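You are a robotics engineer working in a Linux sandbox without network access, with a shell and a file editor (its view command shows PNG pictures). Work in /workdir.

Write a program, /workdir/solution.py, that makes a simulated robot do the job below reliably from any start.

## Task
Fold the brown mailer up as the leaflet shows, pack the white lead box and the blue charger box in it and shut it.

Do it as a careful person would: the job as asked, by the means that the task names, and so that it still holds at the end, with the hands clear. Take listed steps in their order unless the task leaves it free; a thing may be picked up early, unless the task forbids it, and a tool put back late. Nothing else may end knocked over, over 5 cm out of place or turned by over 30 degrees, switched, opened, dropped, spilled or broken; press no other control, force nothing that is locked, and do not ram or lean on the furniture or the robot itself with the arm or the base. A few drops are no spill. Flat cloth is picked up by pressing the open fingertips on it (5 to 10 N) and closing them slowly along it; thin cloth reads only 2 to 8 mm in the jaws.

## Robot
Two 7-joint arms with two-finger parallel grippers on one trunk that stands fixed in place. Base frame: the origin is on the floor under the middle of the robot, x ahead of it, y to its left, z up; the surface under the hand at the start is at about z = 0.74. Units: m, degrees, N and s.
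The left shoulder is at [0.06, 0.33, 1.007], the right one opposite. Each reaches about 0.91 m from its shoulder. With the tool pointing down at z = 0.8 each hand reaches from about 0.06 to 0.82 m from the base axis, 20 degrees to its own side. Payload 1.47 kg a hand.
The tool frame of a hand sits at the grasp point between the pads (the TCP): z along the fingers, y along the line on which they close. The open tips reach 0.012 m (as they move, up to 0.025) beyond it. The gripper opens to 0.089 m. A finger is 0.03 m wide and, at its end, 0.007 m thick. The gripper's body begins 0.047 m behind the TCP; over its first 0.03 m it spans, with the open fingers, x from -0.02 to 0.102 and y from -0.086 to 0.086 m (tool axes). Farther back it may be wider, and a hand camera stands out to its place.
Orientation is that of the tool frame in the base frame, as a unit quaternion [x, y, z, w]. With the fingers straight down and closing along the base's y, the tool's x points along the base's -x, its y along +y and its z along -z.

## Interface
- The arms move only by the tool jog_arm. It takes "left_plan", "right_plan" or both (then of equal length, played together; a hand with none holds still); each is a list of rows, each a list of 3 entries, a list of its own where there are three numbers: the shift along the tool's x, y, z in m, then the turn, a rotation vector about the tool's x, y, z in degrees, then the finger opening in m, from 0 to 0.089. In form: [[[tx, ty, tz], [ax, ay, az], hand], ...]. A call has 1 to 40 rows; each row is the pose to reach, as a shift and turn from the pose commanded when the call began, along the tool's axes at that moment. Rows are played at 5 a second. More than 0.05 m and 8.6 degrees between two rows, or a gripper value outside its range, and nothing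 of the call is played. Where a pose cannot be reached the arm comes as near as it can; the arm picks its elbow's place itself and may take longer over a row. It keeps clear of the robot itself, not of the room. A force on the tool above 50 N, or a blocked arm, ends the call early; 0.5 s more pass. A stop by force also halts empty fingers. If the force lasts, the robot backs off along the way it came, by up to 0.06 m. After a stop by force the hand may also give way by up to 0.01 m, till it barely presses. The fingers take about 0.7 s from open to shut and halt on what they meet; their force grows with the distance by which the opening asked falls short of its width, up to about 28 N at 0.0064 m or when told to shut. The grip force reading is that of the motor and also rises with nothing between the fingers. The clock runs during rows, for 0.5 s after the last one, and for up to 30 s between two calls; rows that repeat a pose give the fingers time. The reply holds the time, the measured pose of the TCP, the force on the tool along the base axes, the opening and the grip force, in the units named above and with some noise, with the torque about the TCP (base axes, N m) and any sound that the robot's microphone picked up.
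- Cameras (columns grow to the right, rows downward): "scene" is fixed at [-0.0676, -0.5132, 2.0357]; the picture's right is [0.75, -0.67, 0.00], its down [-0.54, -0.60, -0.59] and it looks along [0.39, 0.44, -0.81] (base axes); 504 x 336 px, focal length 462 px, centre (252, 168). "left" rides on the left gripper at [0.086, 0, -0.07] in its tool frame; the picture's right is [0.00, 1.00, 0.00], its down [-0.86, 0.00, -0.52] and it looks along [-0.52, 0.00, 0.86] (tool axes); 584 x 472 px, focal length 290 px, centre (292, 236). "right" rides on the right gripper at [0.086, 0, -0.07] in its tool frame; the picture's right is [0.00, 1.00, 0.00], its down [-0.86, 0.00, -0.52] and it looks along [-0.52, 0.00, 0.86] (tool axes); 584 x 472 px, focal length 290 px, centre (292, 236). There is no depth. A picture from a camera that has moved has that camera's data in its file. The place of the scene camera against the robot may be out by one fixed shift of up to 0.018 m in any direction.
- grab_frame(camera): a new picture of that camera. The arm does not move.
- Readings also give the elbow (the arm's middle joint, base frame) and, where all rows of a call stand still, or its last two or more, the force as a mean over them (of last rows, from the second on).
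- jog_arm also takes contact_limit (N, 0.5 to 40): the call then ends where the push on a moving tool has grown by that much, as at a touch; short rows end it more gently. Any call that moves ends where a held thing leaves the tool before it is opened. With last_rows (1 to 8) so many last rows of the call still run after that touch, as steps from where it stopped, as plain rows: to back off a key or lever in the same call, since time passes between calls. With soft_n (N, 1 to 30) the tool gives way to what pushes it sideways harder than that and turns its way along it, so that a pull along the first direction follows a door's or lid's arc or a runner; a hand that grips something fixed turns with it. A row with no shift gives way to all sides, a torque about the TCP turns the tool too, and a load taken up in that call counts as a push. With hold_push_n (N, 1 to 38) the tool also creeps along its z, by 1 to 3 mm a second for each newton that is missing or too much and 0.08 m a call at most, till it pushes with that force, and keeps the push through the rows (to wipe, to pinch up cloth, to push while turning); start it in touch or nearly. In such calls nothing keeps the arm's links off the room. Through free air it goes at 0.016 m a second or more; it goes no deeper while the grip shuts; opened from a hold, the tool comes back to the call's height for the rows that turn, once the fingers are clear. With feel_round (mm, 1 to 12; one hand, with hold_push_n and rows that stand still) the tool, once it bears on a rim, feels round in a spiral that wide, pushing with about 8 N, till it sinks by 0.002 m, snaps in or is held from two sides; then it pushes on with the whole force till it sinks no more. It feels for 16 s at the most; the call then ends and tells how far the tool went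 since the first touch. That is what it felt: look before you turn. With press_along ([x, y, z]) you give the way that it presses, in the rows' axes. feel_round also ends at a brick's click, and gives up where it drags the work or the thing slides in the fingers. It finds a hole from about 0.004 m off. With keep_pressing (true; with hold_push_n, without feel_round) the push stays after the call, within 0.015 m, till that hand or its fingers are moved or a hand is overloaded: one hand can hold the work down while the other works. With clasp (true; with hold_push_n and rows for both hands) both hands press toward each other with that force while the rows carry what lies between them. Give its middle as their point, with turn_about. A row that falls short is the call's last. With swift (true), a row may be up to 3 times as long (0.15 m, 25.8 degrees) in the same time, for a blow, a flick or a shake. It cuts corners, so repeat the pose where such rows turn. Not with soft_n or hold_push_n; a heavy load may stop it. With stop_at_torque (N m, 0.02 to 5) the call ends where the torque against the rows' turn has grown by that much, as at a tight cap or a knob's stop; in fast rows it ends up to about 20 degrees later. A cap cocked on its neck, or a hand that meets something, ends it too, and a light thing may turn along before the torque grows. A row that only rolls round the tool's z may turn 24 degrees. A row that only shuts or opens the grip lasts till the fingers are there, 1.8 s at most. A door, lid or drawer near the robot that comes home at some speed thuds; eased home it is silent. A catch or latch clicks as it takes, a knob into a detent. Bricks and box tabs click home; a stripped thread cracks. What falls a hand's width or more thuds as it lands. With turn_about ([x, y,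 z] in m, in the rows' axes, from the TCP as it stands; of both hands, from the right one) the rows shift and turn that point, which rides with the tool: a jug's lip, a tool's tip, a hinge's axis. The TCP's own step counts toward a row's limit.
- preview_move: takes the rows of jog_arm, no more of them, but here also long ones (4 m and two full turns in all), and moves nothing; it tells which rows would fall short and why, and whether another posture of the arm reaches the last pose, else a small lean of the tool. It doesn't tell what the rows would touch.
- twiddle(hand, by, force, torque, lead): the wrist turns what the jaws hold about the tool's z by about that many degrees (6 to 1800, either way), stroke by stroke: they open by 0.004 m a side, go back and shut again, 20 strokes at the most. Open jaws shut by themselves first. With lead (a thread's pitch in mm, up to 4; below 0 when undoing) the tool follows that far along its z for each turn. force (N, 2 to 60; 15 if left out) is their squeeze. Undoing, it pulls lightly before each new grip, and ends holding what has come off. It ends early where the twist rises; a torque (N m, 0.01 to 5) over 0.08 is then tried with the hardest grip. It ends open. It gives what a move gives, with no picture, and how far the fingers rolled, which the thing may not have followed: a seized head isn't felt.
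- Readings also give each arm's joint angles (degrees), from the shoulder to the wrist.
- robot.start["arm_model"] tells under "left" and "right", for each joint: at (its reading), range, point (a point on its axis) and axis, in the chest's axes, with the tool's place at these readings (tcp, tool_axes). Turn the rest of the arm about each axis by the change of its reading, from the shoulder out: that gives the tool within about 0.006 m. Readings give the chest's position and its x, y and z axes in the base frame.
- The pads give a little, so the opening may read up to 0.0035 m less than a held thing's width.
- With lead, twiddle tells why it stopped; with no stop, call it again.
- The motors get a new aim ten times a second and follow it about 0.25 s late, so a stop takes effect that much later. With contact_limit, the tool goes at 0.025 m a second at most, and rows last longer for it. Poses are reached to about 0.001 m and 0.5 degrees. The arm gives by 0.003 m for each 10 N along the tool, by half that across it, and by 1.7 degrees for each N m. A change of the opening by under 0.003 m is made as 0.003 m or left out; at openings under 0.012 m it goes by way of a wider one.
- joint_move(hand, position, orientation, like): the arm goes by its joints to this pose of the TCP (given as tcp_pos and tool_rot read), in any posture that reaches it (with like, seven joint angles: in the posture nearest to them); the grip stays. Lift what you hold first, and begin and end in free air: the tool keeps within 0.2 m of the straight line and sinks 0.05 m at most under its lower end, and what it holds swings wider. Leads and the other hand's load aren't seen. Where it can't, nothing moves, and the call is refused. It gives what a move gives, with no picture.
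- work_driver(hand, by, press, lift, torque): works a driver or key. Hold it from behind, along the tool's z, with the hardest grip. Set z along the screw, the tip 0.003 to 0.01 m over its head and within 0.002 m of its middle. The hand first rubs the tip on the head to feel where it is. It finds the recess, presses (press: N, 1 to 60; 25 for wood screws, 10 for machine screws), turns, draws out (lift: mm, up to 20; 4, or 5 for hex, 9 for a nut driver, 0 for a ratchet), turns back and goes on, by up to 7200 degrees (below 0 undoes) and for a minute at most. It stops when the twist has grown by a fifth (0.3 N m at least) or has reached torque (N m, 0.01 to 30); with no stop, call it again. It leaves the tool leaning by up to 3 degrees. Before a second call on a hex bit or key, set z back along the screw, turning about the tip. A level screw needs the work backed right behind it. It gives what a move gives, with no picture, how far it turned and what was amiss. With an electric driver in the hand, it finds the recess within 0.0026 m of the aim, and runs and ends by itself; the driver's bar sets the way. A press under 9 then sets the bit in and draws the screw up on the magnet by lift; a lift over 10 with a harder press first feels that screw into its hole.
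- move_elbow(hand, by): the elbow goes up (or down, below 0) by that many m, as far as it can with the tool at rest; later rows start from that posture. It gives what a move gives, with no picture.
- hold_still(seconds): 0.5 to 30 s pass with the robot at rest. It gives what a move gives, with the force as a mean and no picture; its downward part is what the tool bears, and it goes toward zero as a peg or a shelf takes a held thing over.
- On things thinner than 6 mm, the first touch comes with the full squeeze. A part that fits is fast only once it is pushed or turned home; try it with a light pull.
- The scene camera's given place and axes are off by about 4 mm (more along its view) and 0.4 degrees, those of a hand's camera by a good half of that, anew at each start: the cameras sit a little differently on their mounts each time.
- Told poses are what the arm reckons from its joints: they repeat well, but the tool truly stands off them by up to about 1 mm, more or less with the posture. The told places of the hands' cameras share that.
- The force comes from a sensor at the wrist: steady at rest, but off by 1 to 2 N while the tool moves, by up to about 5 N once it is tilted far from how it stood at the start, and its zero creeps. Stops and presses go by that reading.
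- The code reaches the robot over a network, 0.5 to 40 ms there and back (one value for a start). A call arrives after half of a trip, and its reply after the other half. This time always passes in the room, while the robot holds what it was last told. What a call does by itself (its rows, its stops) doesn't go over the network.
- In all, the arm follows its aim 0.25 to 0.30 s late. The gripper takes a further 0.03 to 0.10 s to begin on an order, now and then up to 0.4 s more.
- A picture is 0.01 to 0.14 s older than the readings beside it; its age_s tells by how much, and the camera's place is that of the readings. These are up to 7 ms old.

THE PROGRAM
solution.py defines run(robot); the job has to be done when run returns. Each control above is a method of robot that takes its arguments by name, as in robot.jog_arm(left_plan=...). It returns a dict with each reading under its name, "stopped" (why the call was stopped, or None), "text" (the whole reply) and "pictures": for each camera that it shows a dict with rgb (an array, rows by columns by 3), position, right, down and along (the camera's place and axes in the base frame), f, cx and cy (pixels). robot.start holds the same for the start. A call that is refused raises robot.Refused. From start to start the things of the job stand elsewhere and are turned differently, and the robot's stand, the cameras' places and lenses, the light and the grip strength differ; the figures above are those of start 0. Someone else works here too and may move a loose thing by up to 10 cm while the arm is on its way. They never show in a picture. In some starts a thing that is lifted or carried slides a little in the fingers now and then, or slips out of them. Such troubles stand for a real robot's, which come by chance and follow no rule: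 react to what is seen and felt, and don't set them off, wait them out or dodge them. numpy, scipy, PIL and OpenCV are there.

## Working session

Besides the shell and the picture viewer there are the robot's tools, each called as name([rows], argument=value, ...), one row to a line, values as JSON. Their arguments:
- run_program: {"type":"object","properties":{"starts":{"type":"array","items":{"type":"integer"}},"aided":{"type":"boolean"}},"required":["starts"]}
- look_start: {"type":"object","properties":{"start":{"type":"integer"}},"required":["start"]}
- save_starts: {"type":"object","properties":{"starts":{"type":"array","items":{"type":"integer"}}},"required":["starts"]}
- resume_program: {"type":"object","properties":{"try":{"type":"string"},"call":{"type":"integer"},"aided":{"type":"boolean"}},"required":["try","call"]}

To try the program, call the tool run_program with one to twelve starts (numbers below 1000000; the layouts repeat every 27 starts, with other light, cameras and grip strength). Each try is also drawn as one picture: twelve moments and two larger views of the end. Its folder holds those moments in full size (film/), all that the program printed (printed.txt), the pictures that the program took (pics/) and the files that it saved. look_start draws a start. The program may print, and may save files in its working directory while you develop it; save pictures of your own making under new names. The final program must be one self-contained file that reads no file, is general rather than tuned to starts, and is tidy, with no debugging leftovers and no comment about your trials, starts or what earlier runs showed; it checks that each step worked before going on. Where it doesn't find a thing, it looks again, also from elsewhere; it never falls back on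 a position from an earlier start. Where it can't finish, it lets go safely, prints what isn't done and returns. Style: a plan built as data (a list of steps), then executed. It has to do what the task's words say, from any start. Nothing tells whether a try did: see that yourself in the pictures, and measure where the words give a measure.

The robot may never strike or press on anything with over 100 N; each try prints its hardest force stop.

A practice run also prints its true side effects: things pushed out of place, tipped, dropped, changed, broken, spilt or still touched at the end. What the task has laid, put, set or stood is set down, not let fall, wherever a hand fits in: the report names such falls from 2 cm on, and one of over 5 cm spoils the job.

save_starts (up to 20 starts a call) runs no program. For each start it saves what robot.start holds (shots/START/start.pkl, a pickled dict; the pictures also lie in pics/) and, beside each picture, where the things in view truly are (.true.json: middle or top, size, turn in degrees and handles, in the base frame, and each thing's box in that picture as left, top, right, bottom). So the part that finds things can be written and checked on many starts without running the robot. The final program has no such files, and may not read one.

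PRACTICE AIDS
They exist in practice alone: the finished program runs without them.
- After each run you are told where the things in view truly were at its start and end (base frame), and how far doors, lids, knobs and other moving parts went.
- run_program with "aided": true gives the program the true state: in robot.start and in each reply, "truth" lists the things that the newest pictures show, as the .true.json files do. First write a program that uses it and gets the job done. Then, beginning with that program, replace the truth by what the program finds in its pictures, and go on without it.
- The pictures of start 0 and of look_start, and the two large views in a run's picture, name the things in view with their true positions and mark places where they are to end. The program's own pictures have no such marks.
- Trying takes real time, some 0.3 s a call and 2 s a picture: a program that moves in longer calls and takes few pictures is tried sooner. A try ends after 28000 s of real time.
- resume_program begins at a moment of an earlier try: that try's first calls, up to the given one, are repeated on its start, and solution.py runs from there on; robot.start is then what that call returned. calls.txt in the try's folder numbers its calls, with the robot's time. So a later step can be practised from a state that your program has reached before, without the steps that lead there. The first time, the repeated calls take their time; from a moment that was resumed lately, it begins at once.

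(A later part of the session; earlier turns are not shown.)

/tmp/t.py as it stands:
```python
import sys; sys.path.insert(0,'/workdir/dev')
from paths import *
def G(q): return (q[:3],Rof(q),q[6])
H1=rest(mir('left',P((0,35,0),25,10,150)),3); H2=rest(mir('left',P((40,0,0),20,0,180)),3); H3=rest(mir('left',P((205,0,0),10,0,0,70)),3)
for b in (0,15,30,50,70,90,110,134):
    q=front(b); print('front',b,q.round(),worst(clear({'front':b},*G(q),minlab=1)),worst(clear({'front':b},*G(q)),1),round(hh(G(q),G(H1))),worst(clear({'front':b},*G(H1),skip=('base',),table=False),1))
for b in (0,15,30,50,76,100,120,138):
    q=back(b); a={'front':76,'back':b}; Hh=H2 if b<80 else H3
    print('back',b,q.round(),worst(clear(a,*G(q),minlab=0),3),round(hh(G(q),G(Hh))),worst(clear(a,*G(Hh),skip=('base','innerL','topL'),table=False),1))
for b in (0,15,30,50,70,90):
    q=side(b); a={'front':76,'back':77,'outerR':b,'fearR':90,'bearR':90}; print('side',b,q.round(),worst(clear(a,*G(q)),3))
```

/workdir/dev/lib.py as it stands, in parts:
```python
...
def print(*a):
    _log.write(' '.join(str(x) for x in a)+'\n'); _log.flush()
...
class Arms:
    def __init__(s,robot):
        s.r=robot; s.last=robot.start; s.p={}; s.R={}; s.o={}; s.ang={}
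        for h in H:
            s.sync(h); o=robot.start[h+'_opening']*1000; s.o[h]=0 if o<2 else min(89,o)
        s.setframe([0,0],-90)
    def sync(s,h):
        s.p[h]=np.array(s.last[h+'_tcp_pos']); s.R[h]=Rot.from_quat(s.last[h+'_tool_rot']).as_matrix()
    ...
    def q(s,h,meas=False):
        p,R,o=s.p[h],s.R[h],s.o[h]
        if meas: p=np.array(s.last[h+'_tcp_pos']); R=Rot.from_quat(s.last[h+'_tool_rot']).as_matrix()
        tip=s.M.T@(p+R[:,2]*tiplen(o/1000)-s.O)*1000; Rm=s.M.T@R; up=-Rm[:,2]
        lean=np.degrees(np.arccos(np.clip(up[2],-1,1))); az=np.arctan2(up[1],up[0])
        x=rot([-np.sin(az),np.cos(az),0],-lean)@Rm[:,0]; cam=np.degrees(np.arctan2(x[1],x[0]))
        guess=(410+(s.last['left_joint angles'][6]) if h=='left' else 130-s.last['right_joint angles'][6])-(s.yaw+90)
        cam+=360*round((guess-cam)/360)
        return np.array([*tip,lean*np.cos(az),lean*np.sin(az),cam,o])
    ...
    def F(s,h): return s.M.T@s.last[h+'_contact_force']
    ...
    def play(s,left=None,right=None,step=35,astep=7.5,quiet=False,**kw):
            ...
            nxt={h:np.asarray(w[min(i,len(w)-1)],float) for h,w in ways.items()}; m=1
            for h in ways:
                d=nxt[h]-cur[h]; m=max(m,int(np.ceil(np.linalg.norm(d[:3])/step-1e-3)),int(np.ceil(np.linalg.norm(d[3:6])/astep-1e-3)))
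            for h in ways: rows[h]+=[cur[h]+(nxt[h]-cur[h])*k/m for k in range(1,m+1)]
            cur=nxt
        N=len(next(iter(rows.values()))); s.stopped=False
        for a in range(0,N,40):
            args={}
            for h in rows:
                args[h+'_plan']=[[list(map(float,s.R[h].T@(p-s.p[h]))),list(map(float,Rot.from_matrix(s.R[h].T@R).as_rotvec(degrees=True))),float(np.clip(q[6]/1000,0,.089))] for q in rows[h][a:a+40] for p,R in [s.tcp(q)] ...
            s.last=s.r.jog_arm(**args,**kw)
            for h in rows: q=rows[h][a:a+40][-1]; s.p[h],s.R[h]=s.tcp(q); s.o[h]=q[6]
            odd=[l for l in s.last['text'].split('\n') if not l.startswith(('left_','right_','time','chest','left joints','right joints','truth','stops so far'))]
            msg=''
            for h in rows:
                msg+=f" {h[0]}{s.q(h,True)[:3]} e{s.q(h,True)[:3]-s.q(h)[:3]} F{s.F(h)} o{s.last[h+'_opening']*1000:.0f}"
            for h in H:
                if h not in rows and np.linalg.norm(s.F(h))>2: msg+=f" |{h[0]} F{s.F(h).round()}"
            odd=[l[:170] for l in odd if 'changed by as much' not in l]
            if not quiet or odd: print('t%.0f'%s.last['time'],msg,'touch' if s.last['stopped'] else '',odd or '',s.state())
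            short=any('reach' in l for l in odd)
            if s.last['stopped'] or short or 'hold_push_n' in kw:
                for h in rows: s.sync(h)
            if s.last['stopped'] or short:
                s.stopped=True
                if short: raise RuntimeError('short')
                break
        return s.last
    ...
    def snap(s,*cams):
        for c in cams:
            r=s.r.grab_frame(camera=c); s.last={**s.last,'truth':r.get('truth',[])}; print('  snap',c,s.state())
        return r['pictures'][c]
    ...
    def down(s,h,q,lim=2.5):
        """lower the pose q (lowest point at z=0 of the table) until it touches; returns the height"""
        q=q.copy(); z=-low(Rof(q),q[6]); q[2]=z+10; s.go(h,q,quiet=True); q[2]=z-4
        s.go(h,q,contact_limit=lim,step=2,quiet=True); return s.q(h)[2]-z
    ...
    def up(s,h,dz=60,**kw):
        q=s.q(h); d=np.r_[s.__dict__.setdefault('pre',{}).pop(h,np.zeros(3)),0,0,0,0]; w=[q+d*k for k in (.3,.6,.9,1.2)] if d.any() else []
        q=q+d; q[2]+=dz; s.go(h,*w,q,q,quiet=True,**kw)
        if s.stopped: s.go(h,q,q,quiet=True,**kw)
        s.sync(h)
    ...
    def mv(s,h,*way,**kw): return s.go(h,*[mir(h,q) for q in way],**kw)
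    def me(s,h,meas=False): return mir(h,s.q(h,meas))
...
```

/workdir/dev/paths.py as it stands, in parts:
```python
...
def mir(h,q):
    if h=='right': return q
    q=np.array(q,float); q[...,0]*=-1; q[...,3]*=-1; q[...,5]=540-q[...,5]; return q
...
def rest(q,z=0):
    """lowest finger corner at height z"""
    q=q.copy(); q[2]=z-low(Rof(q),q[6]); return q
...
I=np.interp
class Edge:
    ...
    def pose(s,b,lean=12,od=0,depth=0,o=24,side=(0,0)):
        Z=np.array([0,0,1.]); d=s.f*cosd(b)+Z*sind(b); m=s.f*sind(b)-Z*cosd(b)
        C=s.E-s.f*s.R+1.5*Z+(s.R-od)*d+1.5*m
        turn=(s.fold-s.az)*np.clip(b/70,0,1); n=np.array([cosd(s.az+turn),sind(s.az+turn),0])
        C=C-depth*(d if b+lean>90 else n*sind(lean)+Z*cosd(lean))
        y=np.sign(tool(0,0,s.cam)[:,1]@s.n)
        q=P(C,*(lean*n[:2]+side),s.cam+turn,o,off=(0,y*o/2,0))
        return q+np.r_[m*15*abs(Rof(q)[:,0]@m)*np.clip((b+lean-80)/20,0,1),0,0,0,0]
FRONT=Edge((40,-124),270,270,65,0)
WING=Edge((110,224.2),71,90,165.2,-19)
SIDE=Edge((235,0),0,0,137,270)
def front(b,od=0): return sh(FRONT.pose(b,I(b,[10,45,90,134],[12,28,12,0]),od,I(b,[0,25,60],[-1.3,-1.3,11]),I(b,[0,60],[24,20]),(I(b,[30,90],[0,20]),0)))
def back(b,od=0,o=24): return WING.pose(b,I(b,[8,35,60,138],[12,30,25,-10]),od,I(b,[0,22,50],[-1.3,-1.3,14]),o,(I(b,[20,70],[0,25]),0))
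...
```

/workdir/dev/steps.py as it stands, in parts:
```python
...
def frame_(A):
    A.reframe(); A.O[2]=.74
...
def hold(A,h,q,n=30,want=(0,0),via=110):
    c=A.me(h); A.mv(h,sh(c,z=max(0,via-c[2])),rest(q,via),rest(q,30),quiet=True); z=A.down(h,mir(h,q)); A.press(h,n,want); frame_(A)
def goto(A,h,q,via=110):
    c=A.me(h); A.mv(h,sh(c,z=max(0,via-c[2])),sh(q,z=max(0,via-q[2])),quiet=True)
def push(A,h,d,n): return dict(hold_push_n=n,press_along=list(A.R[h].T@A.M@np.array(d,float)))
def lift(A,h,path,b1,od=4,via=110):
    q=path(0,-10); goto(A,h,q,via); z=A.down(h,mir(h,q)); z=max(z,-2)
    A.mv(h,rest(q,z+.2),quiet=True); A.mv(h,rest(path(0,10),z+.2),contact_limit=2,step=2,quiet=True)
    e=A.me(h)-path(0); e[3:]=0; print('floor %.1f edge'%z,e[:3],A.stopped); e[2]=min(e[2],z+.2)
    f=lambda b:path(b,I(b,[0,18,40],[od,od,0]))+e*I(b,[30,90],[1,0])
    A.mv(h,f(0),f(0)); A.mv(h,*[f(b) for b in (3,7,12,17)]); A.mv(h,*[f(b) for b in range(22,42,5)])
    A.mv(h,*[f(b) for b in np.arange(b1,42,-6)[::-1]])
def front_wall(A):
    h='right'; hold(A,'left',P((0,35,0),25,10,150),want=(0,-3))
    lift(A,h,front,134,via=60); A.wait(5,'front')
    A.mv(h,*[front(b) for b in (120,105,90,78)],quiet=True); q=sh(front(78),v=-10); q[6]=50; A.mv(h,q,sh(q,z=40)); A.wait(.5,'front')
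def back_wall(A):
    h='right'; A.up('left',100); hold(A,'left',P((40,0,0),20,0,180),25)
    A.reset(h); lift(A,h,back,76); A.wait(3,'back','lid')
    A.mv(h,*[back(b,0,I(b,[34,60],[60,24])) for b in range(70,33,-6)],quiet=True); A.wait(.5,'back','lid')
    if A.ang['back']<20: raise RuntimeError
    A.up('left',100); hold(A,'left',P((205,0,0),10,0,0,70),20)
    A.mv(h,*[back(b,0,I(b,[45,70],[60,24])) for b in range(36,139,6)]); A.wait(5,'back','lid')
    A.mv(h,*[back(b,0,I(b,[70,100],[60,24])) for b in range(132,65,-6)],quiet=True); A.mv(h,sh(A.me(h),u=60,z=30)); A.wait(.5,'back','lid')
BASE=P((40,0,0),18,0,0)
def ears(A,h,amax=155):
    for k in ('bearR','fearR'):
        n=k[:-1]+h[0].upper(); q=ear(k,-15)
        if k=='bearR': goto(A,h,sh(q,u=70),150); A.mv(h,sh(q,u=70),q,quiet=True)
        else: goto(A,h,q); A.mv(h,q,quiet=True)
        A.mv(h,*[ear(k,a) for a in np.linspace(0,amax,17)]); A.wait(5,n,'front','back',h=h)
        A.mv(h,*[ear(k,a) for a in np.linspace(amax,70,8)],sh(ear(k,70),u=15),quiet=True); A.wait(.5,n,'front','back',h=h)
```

run_program(starts=[0], aided=true)

```text
start 0: the program crashed; ended at 92 s after 45 calls; force stops 0; side effects: mailer is still touched; picture: runs/032_start0/film.png
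truly, at the start (base frame, m): brown mailer middle [0.494, 0.072, 0.741], turned -79.0 degrees; white lead box middle [0.563, 0.469, 0.749], turned 119.0 degrees; brown mailer inside top [0.498, 0.073, 0.743], turned -79.0 degrees; blue charger box middle [0.595, -0.254, 0.751], turned 138.0 degrees; brown mailer left inner wall middle [0.455, 0.27, 0.741], turned to 0.0 degrees (shut 90.0, open 0.0); brown mailer left wall top middle [0.461, 0.236, 0.741], turned to 0.0 degrees (shut 90.0, open 0.0); brown mailer left outer wall middle [0.468, 0.2, 0.741], turned to -0.0 degrees (shut 90.0, open 0.0); brown mailer left back ear middle [0.559, 0.208, 0.741], turned to 0.0 degrees (shut 90.0, open 0.0); brown mailer left front ear middle [0.382, 0.173, 0.741], turned to -0.0 degrees (shut 90.0, open 0.0); brown mailer left lid wing middle [0.651, 0.216, 0.741], turned to 0.0 degrees (shut 90.0, open 0.0); brown mailer back wall middle [0.584, 0.09, 0.741], turned to -0.0 degrees (shut 90.0, open 0.0); brown mailer front wall middle [0.404, 0.054, 0.741], turned to 0.0 degrees (shut 90.0, open 0.0); brown mailer lid middle [0.672, 0.107, 0.741], turned to -0.0 degrees (shut 90.0, open 0.0); brown mailer tuck flap middle [0.756, 0.124, 0.741], turned to -0.0 degrees (shut 90.0, open 0.0); brown mailer right back ear middle [0.606, -0.03, 0.741], turned to 0.0 degrees (shut 90.0, open 0.0); brown mailer right outer wall middle [0.519, -0.057, 0.741], turned to -0.0 degrees (shut 90.0, open 0.0)
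truly, at the end (base frame, m): brown mailer middle [0.434, 0.002, 0.741], turned -89.0 degrees; white lead box middle [0.563, 0.469, 0.749], turned 119.0 degrees; brown mailer inside top [0.438, 0.002, 0.743], turned -89.0 degrees; blue charger box middle [0.595, -0.254, 0.751], turned 138.0 degrees; brown mailer left outer wall middle [0.432, 0.133, 0.742], turned to 0.0 degrees (shut 90.0, open 0.0); brown mailer right lid wing middle [0.617, -0.106, 0.742], turned to 0.0 degrees (shut 90.0, open 0.0); brown mailer front wall middle [0.342, 0.001, 0.742], turned to 0.2 degrees (shut 90.0, open 0.0); brown mailer back wall middle [0.525, 0.004, 0.742], turned to 0.0 degrees (shut 90.0, open 0.0); brown mailer left front ear middle [0.342, 0.122, 0.742], turned to 0.0 degrees (shut 90.0, open 0.0); brown mailer left back ear middle [0.522, 0.125, 0.742], turned to 0.0 degrees (shut 90.0, open 0.0); brown mailer left wall top middle [0.431, 0.169, 0.742], turned to 0.1 degrees (shut 90.0, open 0.0); brown mailer lid middle [0.615, 0.005, 0.742], turned to -0.0 degrees (shut 90.0, open 0.0); brown mailer right back ear middle [0.525, -0.118, 0.742], turned to 0.0 degrees (shut 90.0, open 0.0); brown mailer left inner wall middle [0.431, 0.205, 0.742], turned to 0.0 degrees (shut 90.0, open 0.0); brown mailer tuck flap middle [0.701, 0.006, 0.741], turned to 0.0 degrees (shut 90.0, open 0.0); brown mailer right outer wall middle [0.435, -0.129, 0.741], turned to -0.0 degrees (shut 90.0, open 0.0)
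truly, parts that move: brown mailer left inner wall turns from 90 (shut) to 0 (open) degrees: 0 at the start, 0 to 0 on the way, 0 at the end; brown mailer left wall top turns from 90 (shut) to 0 (open) degrees: 0 at the start, 0 to 0.1 on the way, 0.1 at the end; brown mailer left outer wall turns from 90 (shut) to 0 (open) degrees: -0 at the start, -0 to -0 on the way, 0 at the end; brown mailer left back ear turns from 90 (shut) to 0 (open) degrees: 0 at the start, 0 to 0 on the way, 0 at the end; brown mailer left front ear turns from 90 (shut) to 0 (open) degrees: -0 at the start, -0 to -0 on the way, 0 at the end; brown mailer left lid wing turns from 90 (shut) to 0 (open) degrees: 0 at the start, 0 to 0 on the way, 0 at the end; brown mailer back wall turns from 90 (shut) to 0 (open) degrees: -0 at the start, -0 to -0 on the way, 0 at the end; brown mailer front wall turns from 90 (shut) to 0 (open) degrees: 0 at the start, 0 to 0.2 on the way, 0.2 at the end
Traceback (most recent call last):
  File "/workdir/dev/ex.py", line 5, in run
    front_wall(A); back_wall(A)
                   ~~~~~~~~~^^^
  File "/workdir/dev/steps.py", line 35, in back_wall
    A.reset(h); lift(A,h,back,76); A.wait(3,'back','lid')
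                ~~~~^^^^^^^^^^^^^
  File "/workdir/dev/steps.py", line 27, in lift
    A.mv(h,f(0),f(0)); A.mv(h,*[f(b) for b in (3,7,12,17)]); A.mv(h,*[f(b) for b in range(22,42,5)])
                                                             ~~~~^^^^^^^^^^^^^^^^^^^^^^^^^^^^^^^^^^^
  File "/workdir/dev/lib.py", line 116, in mv
    def mv(s,h,*way,**kw): return s.go(h,*[mir(h,q) for q in way],**kw)
                                  ~~~~^^^^^^^^^^^^^^^^^^^^^^^^^^^^^^^^^
  File "/workdir/dev/lib.py", line 43, in go
    def go(s,h,*way,**kw): return s.play(**{h:list(way)},**kw)
                                  ~~~~~~^^^^^^^^^^^^^^^^^^^^^^
  File "/workdir/dev/lib.py", line 74, in play
    if short: raise RuntimeError('short')
              ^^^^^^^^^^^^^^^^^^^^^^^^^^^
RuntimeError: short
```

```bash
cd /workdir; dev/L | cut -c1-220
```

```text
/workdir/runs/032_start0/
  snap scene  MOVED [-72. 494.] 11 tilt0
frame [0.494, 0.072, 0.741] -79.0
t13  l[-134.7    0.2    2.9] e[0.3 0.2 4.9] F[-2.6 -4.3 11.5] o0 r[135.    0.6   2.9] e[-0.   0.6  4.9] F[ 1.9 -4.1  9.9] o0   
t16  l[-75.7 -51.3   3.1] e[-0.7  4.4  5.1] F[-3.8  3.1  9. ] o0 r[ 188.1 -102.5    2.8] e[-2.   4.7  4.8] F[-0.8  3.   7.6] o0    MOVED [ 49. -58.] -7 tilt0
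frame [0.445, 0.013, 0.742] -86.0
frame [0.445, 0.013, 0.742] -86.0
t20  l[-134.9   -0.3    3. ] e[ 0.1 -0.3  5. ] F[-2.7 -4.1 12. ] o0 r[134.9  -0.    2.8] e[-0.1 -0.   4.8] F[ 2.3 -4.5 11. ] o0   
t21  l[-123.5   -7.2    3. ] e[-0.4  4.3  5. ] F[-4.1  2.3  8.8] o0 r[145.  -25.6   3.1] e[-1.2  4.7  5.1] F[0.4 3.1 7.3] o0    MOVED [  9. -13.] -3 tilt0
frame [0.433, 0.003, 0.742] -89.0
  snap scene 
t30  l[-0.2 34.8  7.5] e[ 4.9  8.1 -1.4] F[ 2.2  0.3 28.8] o0   
t31  l[-0.2 34.7  7.4] e[-1.3  1.4 -0. ] F[ 0.2  1.4 28.9] o0   
frame [0.433, 0.003, 0.741] -89.0
floor -2.0 edge [ 0.   0.2 -1.8] True
t44  r[  39.9 -111.6    1.5] e[-0.1 -3.3 -0.4] F[ 0.3 -6.5  1.7] o25 |l F[ 0.  2. 29.]   
t46  r[  39.7 -106.9   20.6] e[-0.4 -0.   0.2] F[ 0.2 -0.2  0.1] o22 |l F[ 0.  1. 29.]   
t50  r[  39.8 -100.    39.5] e[-0.3  0.2  0.3] F[ 0.3 -0.6  0.1] o22 |l F[-0.  1. 31.]   
t53  r[ 39.8 -14.4  44. ] e[-0.2  0.7  0.1] F[ 0.4 -0.2  0.4] o22 |l F[ 0.  1. 31.]   
  wait 5 [ 0.3 -0.2  0.5] front=0.2
t62  r[ 39.8 -72.3  96.9] e[-0.6  0.   0.2] F[ 0.4 -0.5  0.1] o50 |l F[-0.  1. 31.]   
  wait 0.5 [ 0.1 -0.4  0.4] front=0.2
t72  l[-39.3  -0.4   7.9] e[ 4.1  5.2 -0.4] F[ 2.8 -1.2 24.4] o0   
frame [0.434, 0.002, 0.741] -89.0
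   joints right [162.3, 23.0, -110.8, 153.4, 59.2, 21.1, 89.4] -> [5.4, -8.9, -0.5, 143.5, 0.2, 45.3, 93.6]
floor 0.1 edge [ 0.   6.6 -0.2] True
t89  r[106.2 216.8   3.6] e[-0.   0.8  0.1] F[-0.3  1.4  2.2] o24 |l F[ 3. -1. 24.]   
t91  r[107.4 209.8  51.6] e[ 0.1  0.2 -0.4] F[0.1 0.2 0.3] o24 |l F[ 2. -1. 24.]   
t92  r[107.9 197.6  79.3] e[ -0.4  14.  -20.1] F[-0.1  0.   0.7] o24 |l F[ 3. -1. 25.]  ['right hand out of reach, approached as far as the arm can: row 3 (row 3: the arm is stretched; short by 0.009 m and 3.0 degrees)']
```

```bash
cd /workdir/dev; python3 - <<'E'
s=open('lib.py').read()
s=s.replace("""o{s.last[h+'_opening']*1000:.0f}\"""","""o{s.last[h+'_opening']*1000:.0f} j{[round(s.last[h+'_joint angles'][i]) for i in (0,1,2,6)]}\"""")
open('lib.py','w').write(s)
s=open('paths.py').read()
i=s.index("def front(b,od=0)")
s=s[:i]+'''def front(b,od=0): return FRONT.pose(b,I(b,[10,45,90,134],[10,15,10,0]),od,I(b,[0,50,80],[-1.1,-1.1,11]),24,(I(b,[45,100],[0,20]),0))
def back(b,od=0,o=24): return WING.pose(b,I(b,[40,65,138],[10,20,-10]),od,I(b,[0,45,70],[-1.1,-1.1,14]),o,(I(b,[30,70],[0,25]),0))
def side(b,od=0): return SIDE.pose(b,I(b,[8,35,60,90],[10,25,25,5]),od,I(b,[0,40,65],[-1.1,-1.1,14]),24)
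'''
open('paths.py','w').write(s)
s=open('steps.py').read()
i=s.index("def lift(A,"); j=s.index("def front_wall")
s=s[:i]+'''def lift(A,h,path,E,n,b1,via=110,db=3):
    q=path(0,-8); goto(A,h,q,via); z=A.down(h,mir(h,q)); z=max(z,-2)
    q=rest(q,z+.3); A.mv(h,q); kw=push(A,h,-E.n*[SG[h],1,1],n)
    A.mv(h,*[q]*12,**kw)
    e=A.me(h)-path(0); e[3:]=0; print('floor %.1f edge'%z,e[:3]); e[2]=min(e[2],z+.3)
    A.mv(h,*[path(b)+e for b in [0,0,*np.arange(db/2,21,db)]],**kw); d=A.me(h)-path(b:=np.arange(db/2,21,db)[-1])
    A.mv(h,*[path(b)+e for b in np.arange(b+db,40,db)],**push(A,h,-E.n*[SG[h],1,1],n))
    A.mv(h,*[path(b,I(b,[40,70],[2,0]))+e*I(b,[50,90],[1,0]) for b in np.arange(b1,42,-5)[::-1]])
'''+s[j:]
s=s.replace("lift(A,h,front,134,via=60)","lift(A,h,front,FRONT,8,134,via=60)").replace("lift(A,h,back,76)","lift(A,h,back,WING,4.5,76,db=2)")
open('steps.py','w').write(s)
E
cat > ex.py <<'E'
from steps import *
def run(robot):
    A=Arms(robot); A.snap('scene')
    frame_(A)
    front_wall(A); back_wall(A)
    A.up('left',100); hold(A,'left',BASE); A.snap('scene')
    ears(A,'right')
E
cat ../runs/032_start0/calls.txt | head -16 | tr '\n' ';'
```

```text
1 3.5 s joint_move;2 7.3 s joint_move;3 7.3 s grab_frame;4 10.9 s jog_arm;5 12.7 s jog_arm;6 16.1 s jog_arm;7 17.0 s jog_arm;8 18.0 s jog_arm;9 19.8 s jog_arm;10 21.2 s jog_arm;11 22.1 s jog_arm;12 22.2 s grab_frame;13 24.9 s jog_arm;14 25.7 s jog_arm;15 27.5 s jog_arm;16 30.0 s jog_arm;
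```

resume_program(try="032_start0", call=11, aided=true)

```text
start 0: the program crashed; ended at 97 s after 34 calls; force stops 0; side effects: mailer is still touched; picture: runs/033_start0/film.png
truly, at the start (base frame, m): brown mailer middle [0.494, 0.072, 0.741], turned -79.0 degrees; white lead box middle [0.563, 0.469, 0.749], turned 119.0 degrees; brown mailer inside top [0.498, 0.073, 0.743], turned -79.0 degrees; blue charger box middle [0.595, -0.254, 0.751], turned 138.0 degrees; brown mailer left inner wall middle [0.455, 0.27, 0.741], turned to 0.0 degrees (shut 90.0, open 0.0); brown mailer left wall top middle [0.461, 0.236, 0.741], turned to 0.0 degrees (shut 90.0, open 0.0); brown mailer left outer wall middle [0.468, 0.2, 0.741], turned to -0.0 degrees (shut 90.0, open 0.0); brown mailer left back ear middle [0.559, 0.208, 0.741], turned to 0.0 degrees (shut 90.0, open 0.0); brown mailer left front ear middle [0.382, 0.173, 0.741], turned to -0.0 degrees (shut 90.0, open 0.0); brown mailer left lid wing middle [0.651, 0.216, 0.741], turned to 0.0 degrees (shut 90.0, open 0.0); brown mailer back wall middle [0.584, 0.09, 0.741], turned to -0.0 degrees (shut 90.0, open 0.0); brown mailer front wall middle [0.404, 0.054, 0.741], turned to 0.0 degrees (shut 90.0, open 0.0); brown mailer lid middle [0.672, 0.107, 0.741], turned to -0.0 degrees (shut 90.0, open 0.0); brown mailer tuck flap middle [0.756, 0.124, 0.741], turned to -0.0 degrees (shut 90.0, open 0.0); brown mailer right back ear middle [0.606, -0.03, 0.741], turned to 0.0 degrees (shut 90.0, open 0.0); brown mailer right outer wall middle [0.519, -0.057, 0.741], turned to -0.0 degrees (shut 90.0, open 0.0)
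truly, at the end (base frame, m): brown mailer middle [0.433, 0.003, 0.741], turned -89.0 degrees; white lead box middle [0.563, 0.469, 0.749], turned 119.0 degrees; brown mailer inside top [0.437, 0.003, 0.743], turned -89.0 degrees; blue charger box middle [0.595, -0.254, 0.751], turned 138.0 degrees; brown mailer front wall middle [0.366, 0.001, 0.773], turned to 75.9 degrees (shut 90.0, open 0.0); brown mailer left outer wall middle [0.431, 0.134, 0.741], turned to 0.0 degrees (shut 90.0, open 0.0); brown mailer left front ear middle [0.365, 0.123, 0.772], turned to 0.0 degrees (shut 90.0, open 0.0); brown mailer back wall middle [0.525, 0.004, 0.742], turned to 0.0 degrees (shut 90.0, open 0.0); brown mailer right lid wing middle [0.617, -0.106, 0.742], turned to -0.0 degrees (shut 90.0, open 0.0); brown mailer left back ear middle [0.521, 0.125, 0.742], turned to 0.0 degrees (shut 90.0, open 0.0); brown mailer left wall top middle [0.431, 0.169, 0.742], turned to 0.1 degrees (shut 90.0, open 0.0); brown mailer right back ear middle [0.525, -0.117, 0.742], turned to 0.0 degrees (shut 90.0, open 0.0); brown mailer left inner wall middle [0.43, 0.205, 0.742], turned to 0.0 degrees (shut 90.0, open 0.0); brown mailer lid middle [0.615, 0.005, 0.742], turned to -0.0 degrees (shut 90.0, open 0.0); brown mailer right outer wall middle [0.435, -0.128, 0.741], turned to -0.0 degrees (shut 90.0, open 0.0); brown mailer right front ear middle [0.369, -0.12, 0.772], turned to 0.0 degrees (shut 90.0, open 0.0)
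truly, parts that move: brown mailer left inner wall turns from 90 (shut) to 0 (open) degrees: 0 at the start, 0 to 0 on the way, 0 at the end; brown mailer left wall top turns from 90 (shut) to 0 (open) degrees: 0 at the start, 0 to 0.1 on the way, 0.1 at the end; brown mailer left outer wall turns from 90 (shut) to 0 (open) degrees: -0 at the start, -0 to -0 on the way, 0 at the end; brown mailer left back ear turns from 90 (shut) to 0 (open) degrees: 0 at the start, 0 to 0 on the way, 0 at the end; brown mailer left front ear turns from 90 (shut) to 0 (open) degrees: -0 at the start, -0 to -0 on the way, 0 at the end; brown mailer left lid wing turns from 90 (shut) to 0 (open) degrees: 0 at the start, 0 to 0 on the way, 0 at the end; brown mailer back wall turns from 90 (shut) to 0 (open) degrees: -0 at the start, -0 to -0 on the way, 0 at the end; brown mailer front wall turns from 90 (shut) to 0 (open) degrees: 0 at the start, 0 to 131.5 on the way, 75.9 at the end
Traceback (most recent call last):
  File "/workdir/dev/ex.py", line 5, in run
    front_wall(A); back_wall(A)
                   ~~~~~~~~~^^^
  File "/workdir/dev/steps.py", line 38, in back_wall
    if A.ang['back']<20: raise RuntimeError
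                         ^^^^^^^^^^^^^^^^^^
RuntimeError
```

```bash
cd /workdir; dev/L | cut -c1-220
```

```text
/workdir/runs/033_start0/
  snap scene  MOVED [ -3. 433.] 1 tilt0
frame [0.433, 0.003, 0.742] -89.0
t30  l[ 0.3 35.5  7.3] e[ 4.9  8.2 -1.4] F[ 2.2  0.2 28.6] o0 j[16, 27, 15, -62]   
t31  l[ 0.3 35.6  7.4] e[-1.2  1.6  0.1] F[ 0.4  1.4 28.5] o0 j[16, 27, 15, -62]   
frame [0.433, 0.003, 0.741] -89.0
t42  r[  40.6 -120.     0.9] e[ 0.6  0.4 -0.5] F[0.1 0.1 0. ] o24 j[16, 8, 32, 170] |l F[-0.  1. 31.]   
t44  r[  40.5 -111.4    0.9] e[ 0.5  9.  -0.6] F[ 1.  -8.   5.1] o25 j[15, 9, 32, 168] |l F[-0.  1. 30.]   
floor -2.0 edge [ 0.5  1.  -2.3]
t47  r[  40.8 -108.4   20.8] e[ 0.2 -0.2 -2.1] F[-0.6 -6.7 -2.1] o25 j[14, 4, 34, 164] |l F[-0.  1. 30.]   front=18
t49  r[ 40.9 -98.2  42.2] e[0.4 1.  0.7] F[-1.2 -3.  -2.8] o24 j[15, 0, 34, 164] |l F[-0.  1. 30.]   front=38
t53  r[ 39.4 -13.4  45.4] e[-0.6 -0.2  1.6] F[-0.4 -3.8  1.2] o24 j[13, 10, 22, 94] |l F[ 0.  1. 30.]   front=131
  wait 5 [ 0.  -3.5  1.1] front=131.5
t62  r[ 39.6 -67.8  99.5] e[-0.6  2.6  2.4] F[ 0.3 -0.2  0.3] o50 j[19, -10, 26, 121] |l F[-0.  1. 31.]   front=76
  wait 0.5 [ 0.4 -0.4  0.4] front=75.9
t72  l[-39.5  -0.2   7.8] e[ 4.2  5.4 -0.5] F[ 1.6 -2.6 25.5] o0 j[14, 17, 20, -92]   
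frame [0.433, 0.002, 0.741] -89.0
t79  r[106.2 221.4   3.2] e[ 0.   0.2 -0.2] F[0.3 0.1 0.5] o24 j[14, 55, 8, 128] |l F[ 1. -3. 25.]   
t82  r[101.6 208.1   5.7] e[ -4.6 -13.1   2.3] F[0.8 1.8 3.6] o24 j[14, 52, 9, 128] |l F[ 1. -3. 26.]   
floor -0.0 edge [-4.6 -5.1  2.5]
t85  r[ 97.8 182.5  54.9] e[ -4.8 -16.9  -2.4] F[0.3 0.2 0.2] o24 j[14, 43, 10, 125] |l F[ 1. -3. 26.]   
t88  r[ 98.9 155.4 108.2] e[ -4.9 -16.4   0.3] F[ 0.2 -0.1  0.4] o24 j[10, 33, 13, 117] |l F[ 1. -2. 25.]   
t90  r[108.9  83.7 150.4] e[-0.1 -0.4 -0.5] F[ 0.4 -0.4  0.5] o24 j[-4, 19, 19, 93] |l F[ 1. -3. 25.]   
  wait 3 [ 0.3 -0.3  0.9] back=0.0 lid=-0.0
  wait 0.5 [ 0.4 -0.1  0.4] back=0.0 lid=-0.0
```

```bash
cd /workdir/dev; python3 - <<'E'
s=open('paths.py').read()
i=s.index("def front(b,od=0)")
s=s[:i]+'''def front(b,od=0): return FRONT.pose(b,I(b,[10,45,90,134],[7,15,10,0]),od,I(b,[0,50,80],[-.8,-.8,11]),36,(I(b,[45,100],[0,20]),0))
def back(b,od=0,o=44): return WING.pose(b,I(b,[25,65,138],[6,20,-10]),od,I(b,[0,45,70],[-.7,-.7,14]),o,(I(b,[30,70],[0,25]),0))
def side(b,od=0): return SIDE.pose(b,I(b,[8,35,60,90],[6,25,25,5]),od,I(b,[0,40,65],[-.7,-.7,14]),44)
'''
open('paths.py','w').write(s)
s=open('steps.py').read()
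s=s.replace("""    q=rest(q,z+.3); A.mv(h,q); kw=push(A,h,-E.n*[SG[h],1,1],n)
    A.mv(h,*[q]*12,**kw)""","""    A.mv(h,rest(q,z-.4),quiet=True); q=rest(path(0,1.5),z-.8); A.mv(h,q,step=2); kw=push(A,h,-E.n*[SG[h],1,1],n)
    A.mv(h,*[q]*8,**kw)""").replace("WING,4.5,76","WING,5.5,76").replace("[60,24]","[70,44]")
open('steps.py','w').write(s)
E
python3 /tmp/t.py | head -16 | cut -c1-170; cat > ex.py <<'E'
from steps import *
def run(robot):
    A=Arms(robot); A.snap('scene')
    frame_(A)
    front_wall(A); back_wall(A)
    A.up('left',100); hold(A,'left',BASE); A.snap('scene')
    ears(A,'right')
E
```

```text
front 0 [  40. -106.    3.   -0.   -7.    0.   36.] [('front', 9.8), ('table', 11.2)] [('front', -0.8)] 62 [('back', 13.4)]
front 15 [  40. -104.   20.   -0.   -8.    0.   36.] [('front', 9.9), ('table', 27.8)] [('front', -0.7)] 63 [('back', 13.4)]
front 30 [ 40. -99.  37.  -0. -12.   0.  36.] [('front', 10.2), ('fearR', 41.0)] [('front', -0.5)] 69 [('back', 13.4)]
front 50 [ 40. -85.  56.   2. -14.   0.  36.] [('front', 10.3), ('fearR', 40.9)] [('front', -0.1)] 67 [('back', 13.4)]
front 70 [ 40. -64.  59.   9. -12.   0.  36.] [('front', 1.4), ('fearR', 37.5)] [('front', -0.1)] 50 [('back', 13.4)]
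front 90 [ 40. -43.  59.  16. -10.   0.  36.] [('front', 2.1), ('fearR', 34.5)] [('front', 0.0)] 36 [('back', 13.4)]
front 110 [ 40. -26.  55.  20.  -5.   0.  36.] [('front', 4.9), ('fearR', 34.1)] [('front', 0.0)] 29 [('back', 13.4)]
front 134 [40. -7. 44. 20.  0.  0. 36.] [('front', 7.8), ('fearR', 35.9)] [('front', 0.0)] 29 [('back', 13.4)]
back 0 [103. 204.   3.   2.   6. -19.  44.] [('wingR', -0.7), ('table', 0.1), ('lid', 2.3)] 148 [('front', 21.4)]
back 15 [104. 198.  46.   2.   6. -15.  44.] [('wingR', -0.7), ('lid', 6.2), ('tuck', 13.1)] 138 [('front', 21.4)]
back 30 [106. 182.  86.   1.   8. -11.  44.] [('wingR', -1.5), ('lid', 5.9), ('tuck', 12.2)] 126 [('front', 21.4)]
back 50 [109. 145. 131.  14.  15.  -5.  44.] [('wingR', -0.9), ('lid', 6.1), ('tuck', 13.7)] 124 [('front', 21.4)]
back 76 [111.  76. 153.  25.  15.   0.  44.] [('wingR', -0.3), ('lid', 7.0), ('tuck', 20.0)] 85 [('front', 21.4)]
back 100 [110.  14. 153.  25.   6.   0.  44.] [('wingR', 0.0), ('lid', 7.9), ('tuck', 21.5)] 267 [('outerL', 26.1)]
back 120 [110. -35. 134.  25.  -3.   0.  44.] [('wingR', -0.0), ('lid', 9.8), ('tuck', 24.3)] 264 [('wingL', 19.1)]
back 138 [109. -71. 103.  25. -10.   0.  44.] [('wingR', -0.0), ('lid', 11.7), ('tuck', 22.7)] 264 [('outerL', 26.1)]
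```

resume_program(try="032_start0", call=11, aided=true)

```text
start 0: the program crashed; ended at 98 s after 37 calls; force stops 0; side effects: mailer is still touched; picture: runs/034_start0/film.png
truly, at the start (base frame, m): brown mailer middle [0.494, 0.072, 0.741], turned -79.0 degrees; white lead box middle [0.563, 0.469, 0.749], turned 119.0 degrees; brown mailer inside top [0.498, 0.073, 0.743], turned -79.0 degrees; blue charger box middle [0.595, -0.254, 0.751], turned 138.0 degrees; brown mailer left inner wall middle [0.455, 0.27, 0.741], turned to 0.0 degrees (shut 90.0, open 0.0); brown mailer left wall top middle [0.461, 0.236, 0.741], turned to 0.0 degrees (shut 90.0, open 0.0); brown mailer left outer wall middle [0.468, 0.2, 0.741], turned to -0.0 degrees (shut 90.0, open 0.0); brown mailer left back ear middle [0.559, 0.208, 0.741], turned to 0.0 degrees (shut 90.0, open 0.0); brown mailer left front ear middle [0.382, 0.173, 0.741], turned to -0.0 degrees (shut 90.0, open 0.0); brown mailer left lid wing middle [0.651, 0.216, 0.741], turned to 0.0 degrees (shut 90.0, open 0.0); brown mailer back wall middle [0.584, 0.09, 0.741], turned to -0.0 degrees (shut 90.0, open 0.0); brown mailer front wall middle [0.404, 0.054, 0.741], turned to 0.0 degrees (shut 90.0, open 0.0); brown mailer lid middle [0.672, 0.107, 0.741], turned to -0.0 degrees (shut 90.0, open 0.0); brown mailer tuck flap middle [0.756, 0.124, 0.741], turned to -0.0 degrees (shut 90.0, open 0.0); brown mailer right back ear middle [0.606, -0.03, 0.741], turned to 0.0 degrees (shut 90.0, open 0.0); brown mailer right outer wall middle [0.519, -0.057, 0.741], turned to -0.0 degrees (shut 90.0, open 0.0)
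truly, at the end (base frame, m): brown mailer middle [0.434, 0.002, 0.741], turned -89.0 degrees; white lead box middle [0.563, 0.469, 0.749], turned 119.0 degrees; brown mailer inside top [0.438, 0.002, 0.743], turned -89.0 degrees; blue charger box middle [0.595, -0.254, 0.751], turned 138.0 degrees; brown mailer front wall middle [0.367, 0.001, 0.773], turned to 75.9 degrees (shut 90.0, open 0.0); brown mailer left outer wall middle [0.431, 0.133, 0.741], turned to 0.0 degrees (shut 90.0, open 0.0); brown mailer left front ear middle [0.365, 0.122, 0.772], turned to 0.0 degrees (shut 90.0, open 0.0); brown mailer back wall middle [0.525, 0.004, 0.742], turned to 0.0 degrees (shut 90.0, open 0.0); brown mailer right lid wing middle [0.618, -0.105, 0.742], turned to -0.0 degrees (shut 90.0, open 0.0); brown mailer left back ear middle [0.521, 0.125, 0.742], turned to 0.0 degrees (shut 90.0, open 0.0); brown mailer left wall top middle [0.43, 0.169, 0.742], turned to 0.1 degrees (shut 90.0, open 0.0); brown mailer right back ear middle [0.526, -0.117, 0.742], turned to 0.0 degrees (shut 90.0, open 0.0); brown mailer left inner wall middle [0.43, 0.204, 0.742], turned to 0.0 degrees (shut 90.0, open 0.0); brown mailer lid middle [0.615, 0.006, 0.742], turned to -0.0 degrees (shut 90.0, open 0.0); brown mailer right front ear middle [0.369, -0.12, 0.772], turned to 0.0 degrees (shut 90.0, open 0.0); brown mailer right outer wall middle [0.436, -0.129, 0.741], turned to -0.0 degrees (shut 90.0, open 0.0)
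truly, parts that move: brown mailer left inner wall turns from 90 (shut) to 0 (open) degrees: 0 at the start, 0 to 0 on the way, 0 at the end; brown mailer left wall top turns from 90 (shut) to 0 (open) degrees: 0 at the start, 0 to 0.1 on the way, 0.1 at the end; brown mailer left outer wall turns from 90 (shut) to 0 (open) degrees: -0 at the start, -0 to -0 on the way, 0 at the end; brown mailer left back ear turns from 90 (shut) to 0 (open) degrees: 0 at the start, 0 to 0 on the way, 0 at the end; brown mailer left front ear turns from 90 (shut) to 0 (open) degrees: -0 at the start, -0 to -0 on the way, 0 at the end; brown mailer left lid wing turns from 90 (shut) to 0 (open) degrees: 0 at the start, 0 to 0 on the way, 0 at the end; brown mailer back wall turns from 90 (shut) to 0 (open) degrees: -0 at the start, -0 to -0 on the way, 0 at the end; brown mailer front wall turns from 90 (shut) to 0 (open) degrees: 0 at the start, 0 to 131.6 on the way, 75.9 at the end
Traceback (most recent call last):
  File "/workdir/dev/ex.py", line 5, in run
    front_wall(A); back_wall(A)
                   ~~~~~~~~~^^^
  File "/workdir/dev/steps.py", line 38, in back_wall
    if A.ang['back']<20: raise RuntimeError
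                         ^^^^^^^^^^^^^^^^^^
RuntimeError
```

```bash
cd /workdir; dev/L | cut -c1-220
```

```text
/workdir/runs/034_start0/
  snap scene  MOVED [ -3. 433.] 1 tilt0
frame [0.433, 0.003, 0.742] -89.0
t30  l[ 0.3 35.5  7.3] e[ 4.9  8.2 -1.4] F[ 2.2  0.2 28.6] o0 j[16, 27, 15, -62]   
t31  l[ 0.3 35.6  7.4] e[-1.2  1.6  0.1] F[ 0.4  1.4 28.5] o0 j[16, 27, 15, -62]   
frame [0.433, 0.003, 0.741] -89.0
t42  r[  39.6 -106.7    0.4] e[-0.4 -2.   0.3] F[ 1.6 -5.7  4.9] o36 j[20, 10, 27, 159] |l F[ 1.  2. 28.]   
t45  r[  39.7 -106.5    0.3] e[-0.3 -1.8  0.2] F[ 0.5 -7.6  6.2] o36 j[20, 10, 27, 159] |l F[ 0.  2. 28.]   
floor -2.0 edge [-0.3 -0.3 -2.6]
t47  r[  40.5 -103.7   18.7] e[ 0.9 -0.2 -4.1] F[-1.1 -6.7 -2.2] o36 j[20, 6, 28, 159] |l F[ 1.  2. 30.]   front=16
t49  r[ 40.5 -92.7  43.4] e[0.9 1.7 1.3] F[ 1.5 -3.9 -1.7] o35 j[20, 0, 28, 161] |l F[ 1.  2. 30.]   front=39
t53  r[38.6 -7.1 46.6] e[-1.4  0.   2.7] F[-0.2 -3.9  1. ] o35 j[15, 11, 19, 93] |l F[ 1.  2. 29.]   front=131
  wait 5 [ 0.3 -3.3  1.3] front=131.6
t61  r[ 39.8 -63.  101. ] e[-0.6  1.4  2.8] F[ 0.3 -0.3  0.4] o50 j[22, -9, 22, 123] |l F[ 1.  2. 30.]   front=76
  wait 0.5 [ 0.5 -0.2  0.6] front=76.0
t72  l[-39.6  -0.4   7.8] e[ 4.1  5.2 -0.5] F[ 1.7 -2.8 25.7] o0 j[14, 17, 20, -91]   
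t73  l[-39.6  -0.4   7.9] e[-0.9  1.5  0.1] F[ 1.   0.6 24.5] o0 j[14, 17, 20, -91]   
frame [0.434, 0.002, 0.741] -89.0
t81  r[101.  204.2   4.7] e[-1.9  2.1  4.6] F[ 0.2 -0.   0.5] o44 j[16, 48, 6, 129] |l F[ 1.  0. 25.]   
t83  r[ 96.9 192.4   5.8] e[-6.  -9.7  5.7] F[0.2 1.3 2. ] o45 j[16, 45, 7, 130] |l F[ 1.  0. 25.]   
floor -2.0 edge [ -6.  -11.2   2.8]
t86  r[ 92.5 162.6  54.2] e[ -6.3 -20.7  -0.9] F[ 0.2 -0.   0.3] o44 j[17, 37, 8, 127] |l F[ 1.  1. 24.]   
t89  r[ 94.8 134.3 108.4] e[ -6.3 -21.7   0.6] F[0.4 0.1 0.5] o44 j[12, 30, 11, 117] |l F[ 1.  1. 24.]   
t91  r[109.5  72.7 152.3] e[ 0.4  0.4 -0.5] F[ 0.2 -0.1  0.7] o44 j[-2, 17, 17, 92] |l F[ 1.  1. 24.]   
  wait 3 [ 0.4 -0.   0.4] back=0.0 lid=-0.0
  wait 0.5 [0.  0.  0.3] back=0.0 lid=-0.0
```

```bash
cd /workdir/dev; python3 - <<'E'
s=open('lib.py').read()
s=s.replace("""            if s.last['stopped'] or short or 'hold_push_n' in kw:
                for h in rows: s.sync(h)
""","""            for h in rows:
                if s.last['stopped'] or short or 'hold_push_n' in kw or np.linalg.norm(s.F(h))<1.2: s.sync(h)
""")
open('lib.py','w').write(s)
E
cat > ex.py <<'E'
from steps import *
def run(robot):
    A=Arms(robot); A.snap('scene')
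    frame_(A)
    back_wall(A)
    A.up('left',100); hold(A,'left',BASE); A.snap('scene')
    ears(A,'right')
E
cat ../runs/034_start0/calls.txt | head -32 | tail -12| tr '\n' ';'
```

```text
21 40.8 s jog_arm;22 42.4 s jog_arm;23 44.6 s jog_arm;24 47.0 s jog_arm;25 48.7 s jog_arm;26 53.1 s jog_arm;27 58.6 s hold_still;28 60.1 s jog_arm;29 61.3 s jog_arm;30 62.3 s hold_still;31 64.5 s jog_arm;32 66.9 s jog_arm;
```

resume_program(try="034_start0", call=31, aided=true)

```text
start 0: the program crashed; ended at 100 s after 18 calls; force stops 0; side effects: mailer is still touched; picture: runs/035_start0/film.png
truly, at the start (base frame, m): brown mailer middle [0.494, 0.072, 0.741], turned -79.0 degrees; white lead box middle [0.563, 0.469, 0.749], turned 119.0 degrees; brown mailer inside top [0.498, 0.073, 0.743], turned -79.0 degrees; blue charger box middle [0.595, -0.254, 0.751], turned 138.0 degrees; brown mailer left inner wall middle [0.455, 0.27, 0.741], turned to 0.0 degrees (shut 90.0, open 0.0); brown mailer left wall top middle [0.461, 0.236, 0.741], turned to 0.0 degrees (shut 90.0, open 0.0); brown mailer left outer wall middle [0.468, 0.2, 0.741], turned to -0.0 degrees (shut 90.0, open 0.0); brown mailer left back ear middle [0.559, 0.208, 0.741], turned to 0.0 degrees (shut 90.0, open 0.0); brown mailer left front ear middle [0.382, 0.173, 0.741], turned to -0.0 degrees (shut 90.0, open 0.0); brown mailer left lid wing middle [0.651, 0.216, 0.741], turned to 0.0 degrees (shut 90.0, open 0.0); brown mailer back wall middle [0.584, 0.09, 0.741], turned to -0.0 degrees (shut 90.0, open 0.0); brown mailer front wall middle [0.404, 0.054, 0.741], turned to 0.0 degrees (shut 90.0, open 0.0); brown mailer lid middle [0.672, 0.107, 0.741],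 turned to -0.0 degrees (shut 90.0, open 0.0); brown mailer tuck flap middle [0.756, 0.124, 0.741], turned to -0.0 degrees (shut 90.0, open 0.0); brown mailer right back ear middle [0.606, -0.03, 0.741], turned to 0.0 degrees (shut 90.0, open 0.0); brown mailer right outer wall middle [0.519, -0.057, 0.741], turned to -0.0 degrees (shut 90.0, open 0.0)
truly, at the end (base frame, m): brown mailer middle [0.432, 0.003, 0.741], turned -89.0 degrees; white lead box middle [0.563, 0.469, 0.749], turned 119.0 degrees; brown mailer inside top [0.436, 0.003, 0.743], turned -89.0 degrees; blue charger box middle [0.595, -0.254, 0.751], turned 138.0 degrees; brown mailer front wall middle [0.366, 0.002, 0.773], turned to 75.9 degrees (shut 90.0, open 0.0); brown mailer left outer wall middle [0.431, 0.134, 0.742], turned to 0.0 degrees (shut 90.0, open 0.0); brown mailer left front ear middle [0.364, 0.123, 0.772], turned to 0.0 degrees (shut 90.0, open 0.0); brown mailer back wall middle [0.524, 0.004, 0.742], turned to 0.5 degrees (shut 90.0, open 0.0); brown mailer right lid wing middle [0.616, -0.106, 0.742], turned to 1.2 degrees (shut 90.0, open 0.0); brown mailer left back ear middle [0.521, 0.125, 0.742], turned to 0.0 degrees (shut 90.0, open 0.0); brown mailer left wall top middle [0.43, 0.17, 0.742], turned to 0.1 degrees (shut 90.0, open 0.0); brown mailer right back ear middle [0.524, -0.117, 0.742], turned to -0.0 degrees (shut 90.0, open 0.0); brown mailer left inner wall middle [0.43, 0.205, 0.742], turned to 0.0 degrees (shut 90.0, open 0.0); brown mailer lid middle [0.614, 0.005, 0.742], turned to -0.7 degrees (shut 90.0, open 0.0); brown mailer right outer wall middle [0.434, -0.128, 0.741], turned to -0.0 degrees (shut 90.0, open 0.0); brown mailer right front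 ear middle [0.367, -0.119, 0.772], turned to 0.0 degrees (shut 90.0, open 0.0)
truly, parts that move: brown mailer left inner wall turns from 90 (shut) to 0 (open) degrees: 0 at the start, 0 to 0 on the way, 0 at the end; brown mailer left wall top turns from 90 (shut) to 0 (open) degrees: 0 at the start, 0 to 0.1 on the way, 0.1 at the end; brown mailer left outer wall turns from 90 (shut) to 0 (open) degrees: -0 at the start, -0 to -0 on the way, 0 at the end; brown mailer left back ear turns from 90 (shut) to 0 (open) degrees: 0 at the start, 0 to 0 on the way, 0 at the end; brown mailer left front ear turns from 90 (shut) to 0 (open) degrees: -0 at the start, -0 to -0 on the way, 0 at the end; brown mailer left lid wing turns from 90 (shut) to 0 (open) degrees: 0 at the start, -0.1 to 0 on the way, -0.1 at the end; brown mailer back wall turns from 90 (shut) to 0 (open) degrees: -0 at the start, -0 to 11.8 on the way, 0.5 at the end; brown mailer front wall turns from 90 (shut) to 0 (open) degrees: 0 at the start, 0 to 131.6 on the way, 75.9 at the end
Traceback (most recent call last):
  File "/workdir/dev/ex.py", line 5, in run
    back_wall(A)
    ~~~~~~~~~^^^
  File "/workdir/dev/steps.py", line 38, in back_wall
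    if A.ang['back']<20: raise RuntimeError
                         ^^^^^^^^^^^^^^^^^^
RuntimeError
```

```bash
cd /workdir; dev/L | cut -c1-220
```

```text
/workdir/runs/035_start0/
  snap scene front=76 MOVED [ -2. 433.] 1 tilt0
frame [0.433, 0.002, 0.742] -89.0
t73  l[-40.4   0.3   8. ] e[ 4.1  5.3 -0.4] F[ 1.6 -0.3 24.2] o0 j[15, 17, 20, -92]   
frame [0.433, 0.002, 0.741] -89.0
t82  r[102.9 203.6   2.6] e[-0.   1.5  0.6] F[0.2 2.2 3.5] o45 j[16, 47, 6, 129] |l F[ 1. -0. 24.]   
t85  r[102.6 202.6   2.5] e[-0.3  0.6  0.5] F[0.7 5.7 2.2] o45 j[16, 47, 6, 130] |l F[ 1. -0. 24.]   
floor -0.1 edge [-0.3 -0.9 -0.5]
t88  r[106.2 193.   53.9] e[ 1.7 -0.6 -2.5] F[ 1.3  3.6 -0.1] o45 j[16, 41, 7, 125] |l F[-0. -1. 25.]   wingR=2 back=12 lid=9
t90  r[100.8 150.7 111.4] e[ -6.  -15.5   2.5] F[0.  0.2 0.6] o44 j[11, 33, 11, 116] |l F[-0. -1. 25.]   back=0 lid=-1
t93  r[111.5  76.7 154.3] e[0.3 0.9 1. ] F[ 0.3 -0.2  0.7] o44 j[-2, 17, 17, 92] |l F[-0. -1. 26.]   
  wait 3 [ 0.2 -0.4  0.8] back=0.5 lid=-0.7
  wait 0.5 [0.3 0.2 0.3] back=0.5 lid=-0.7
```

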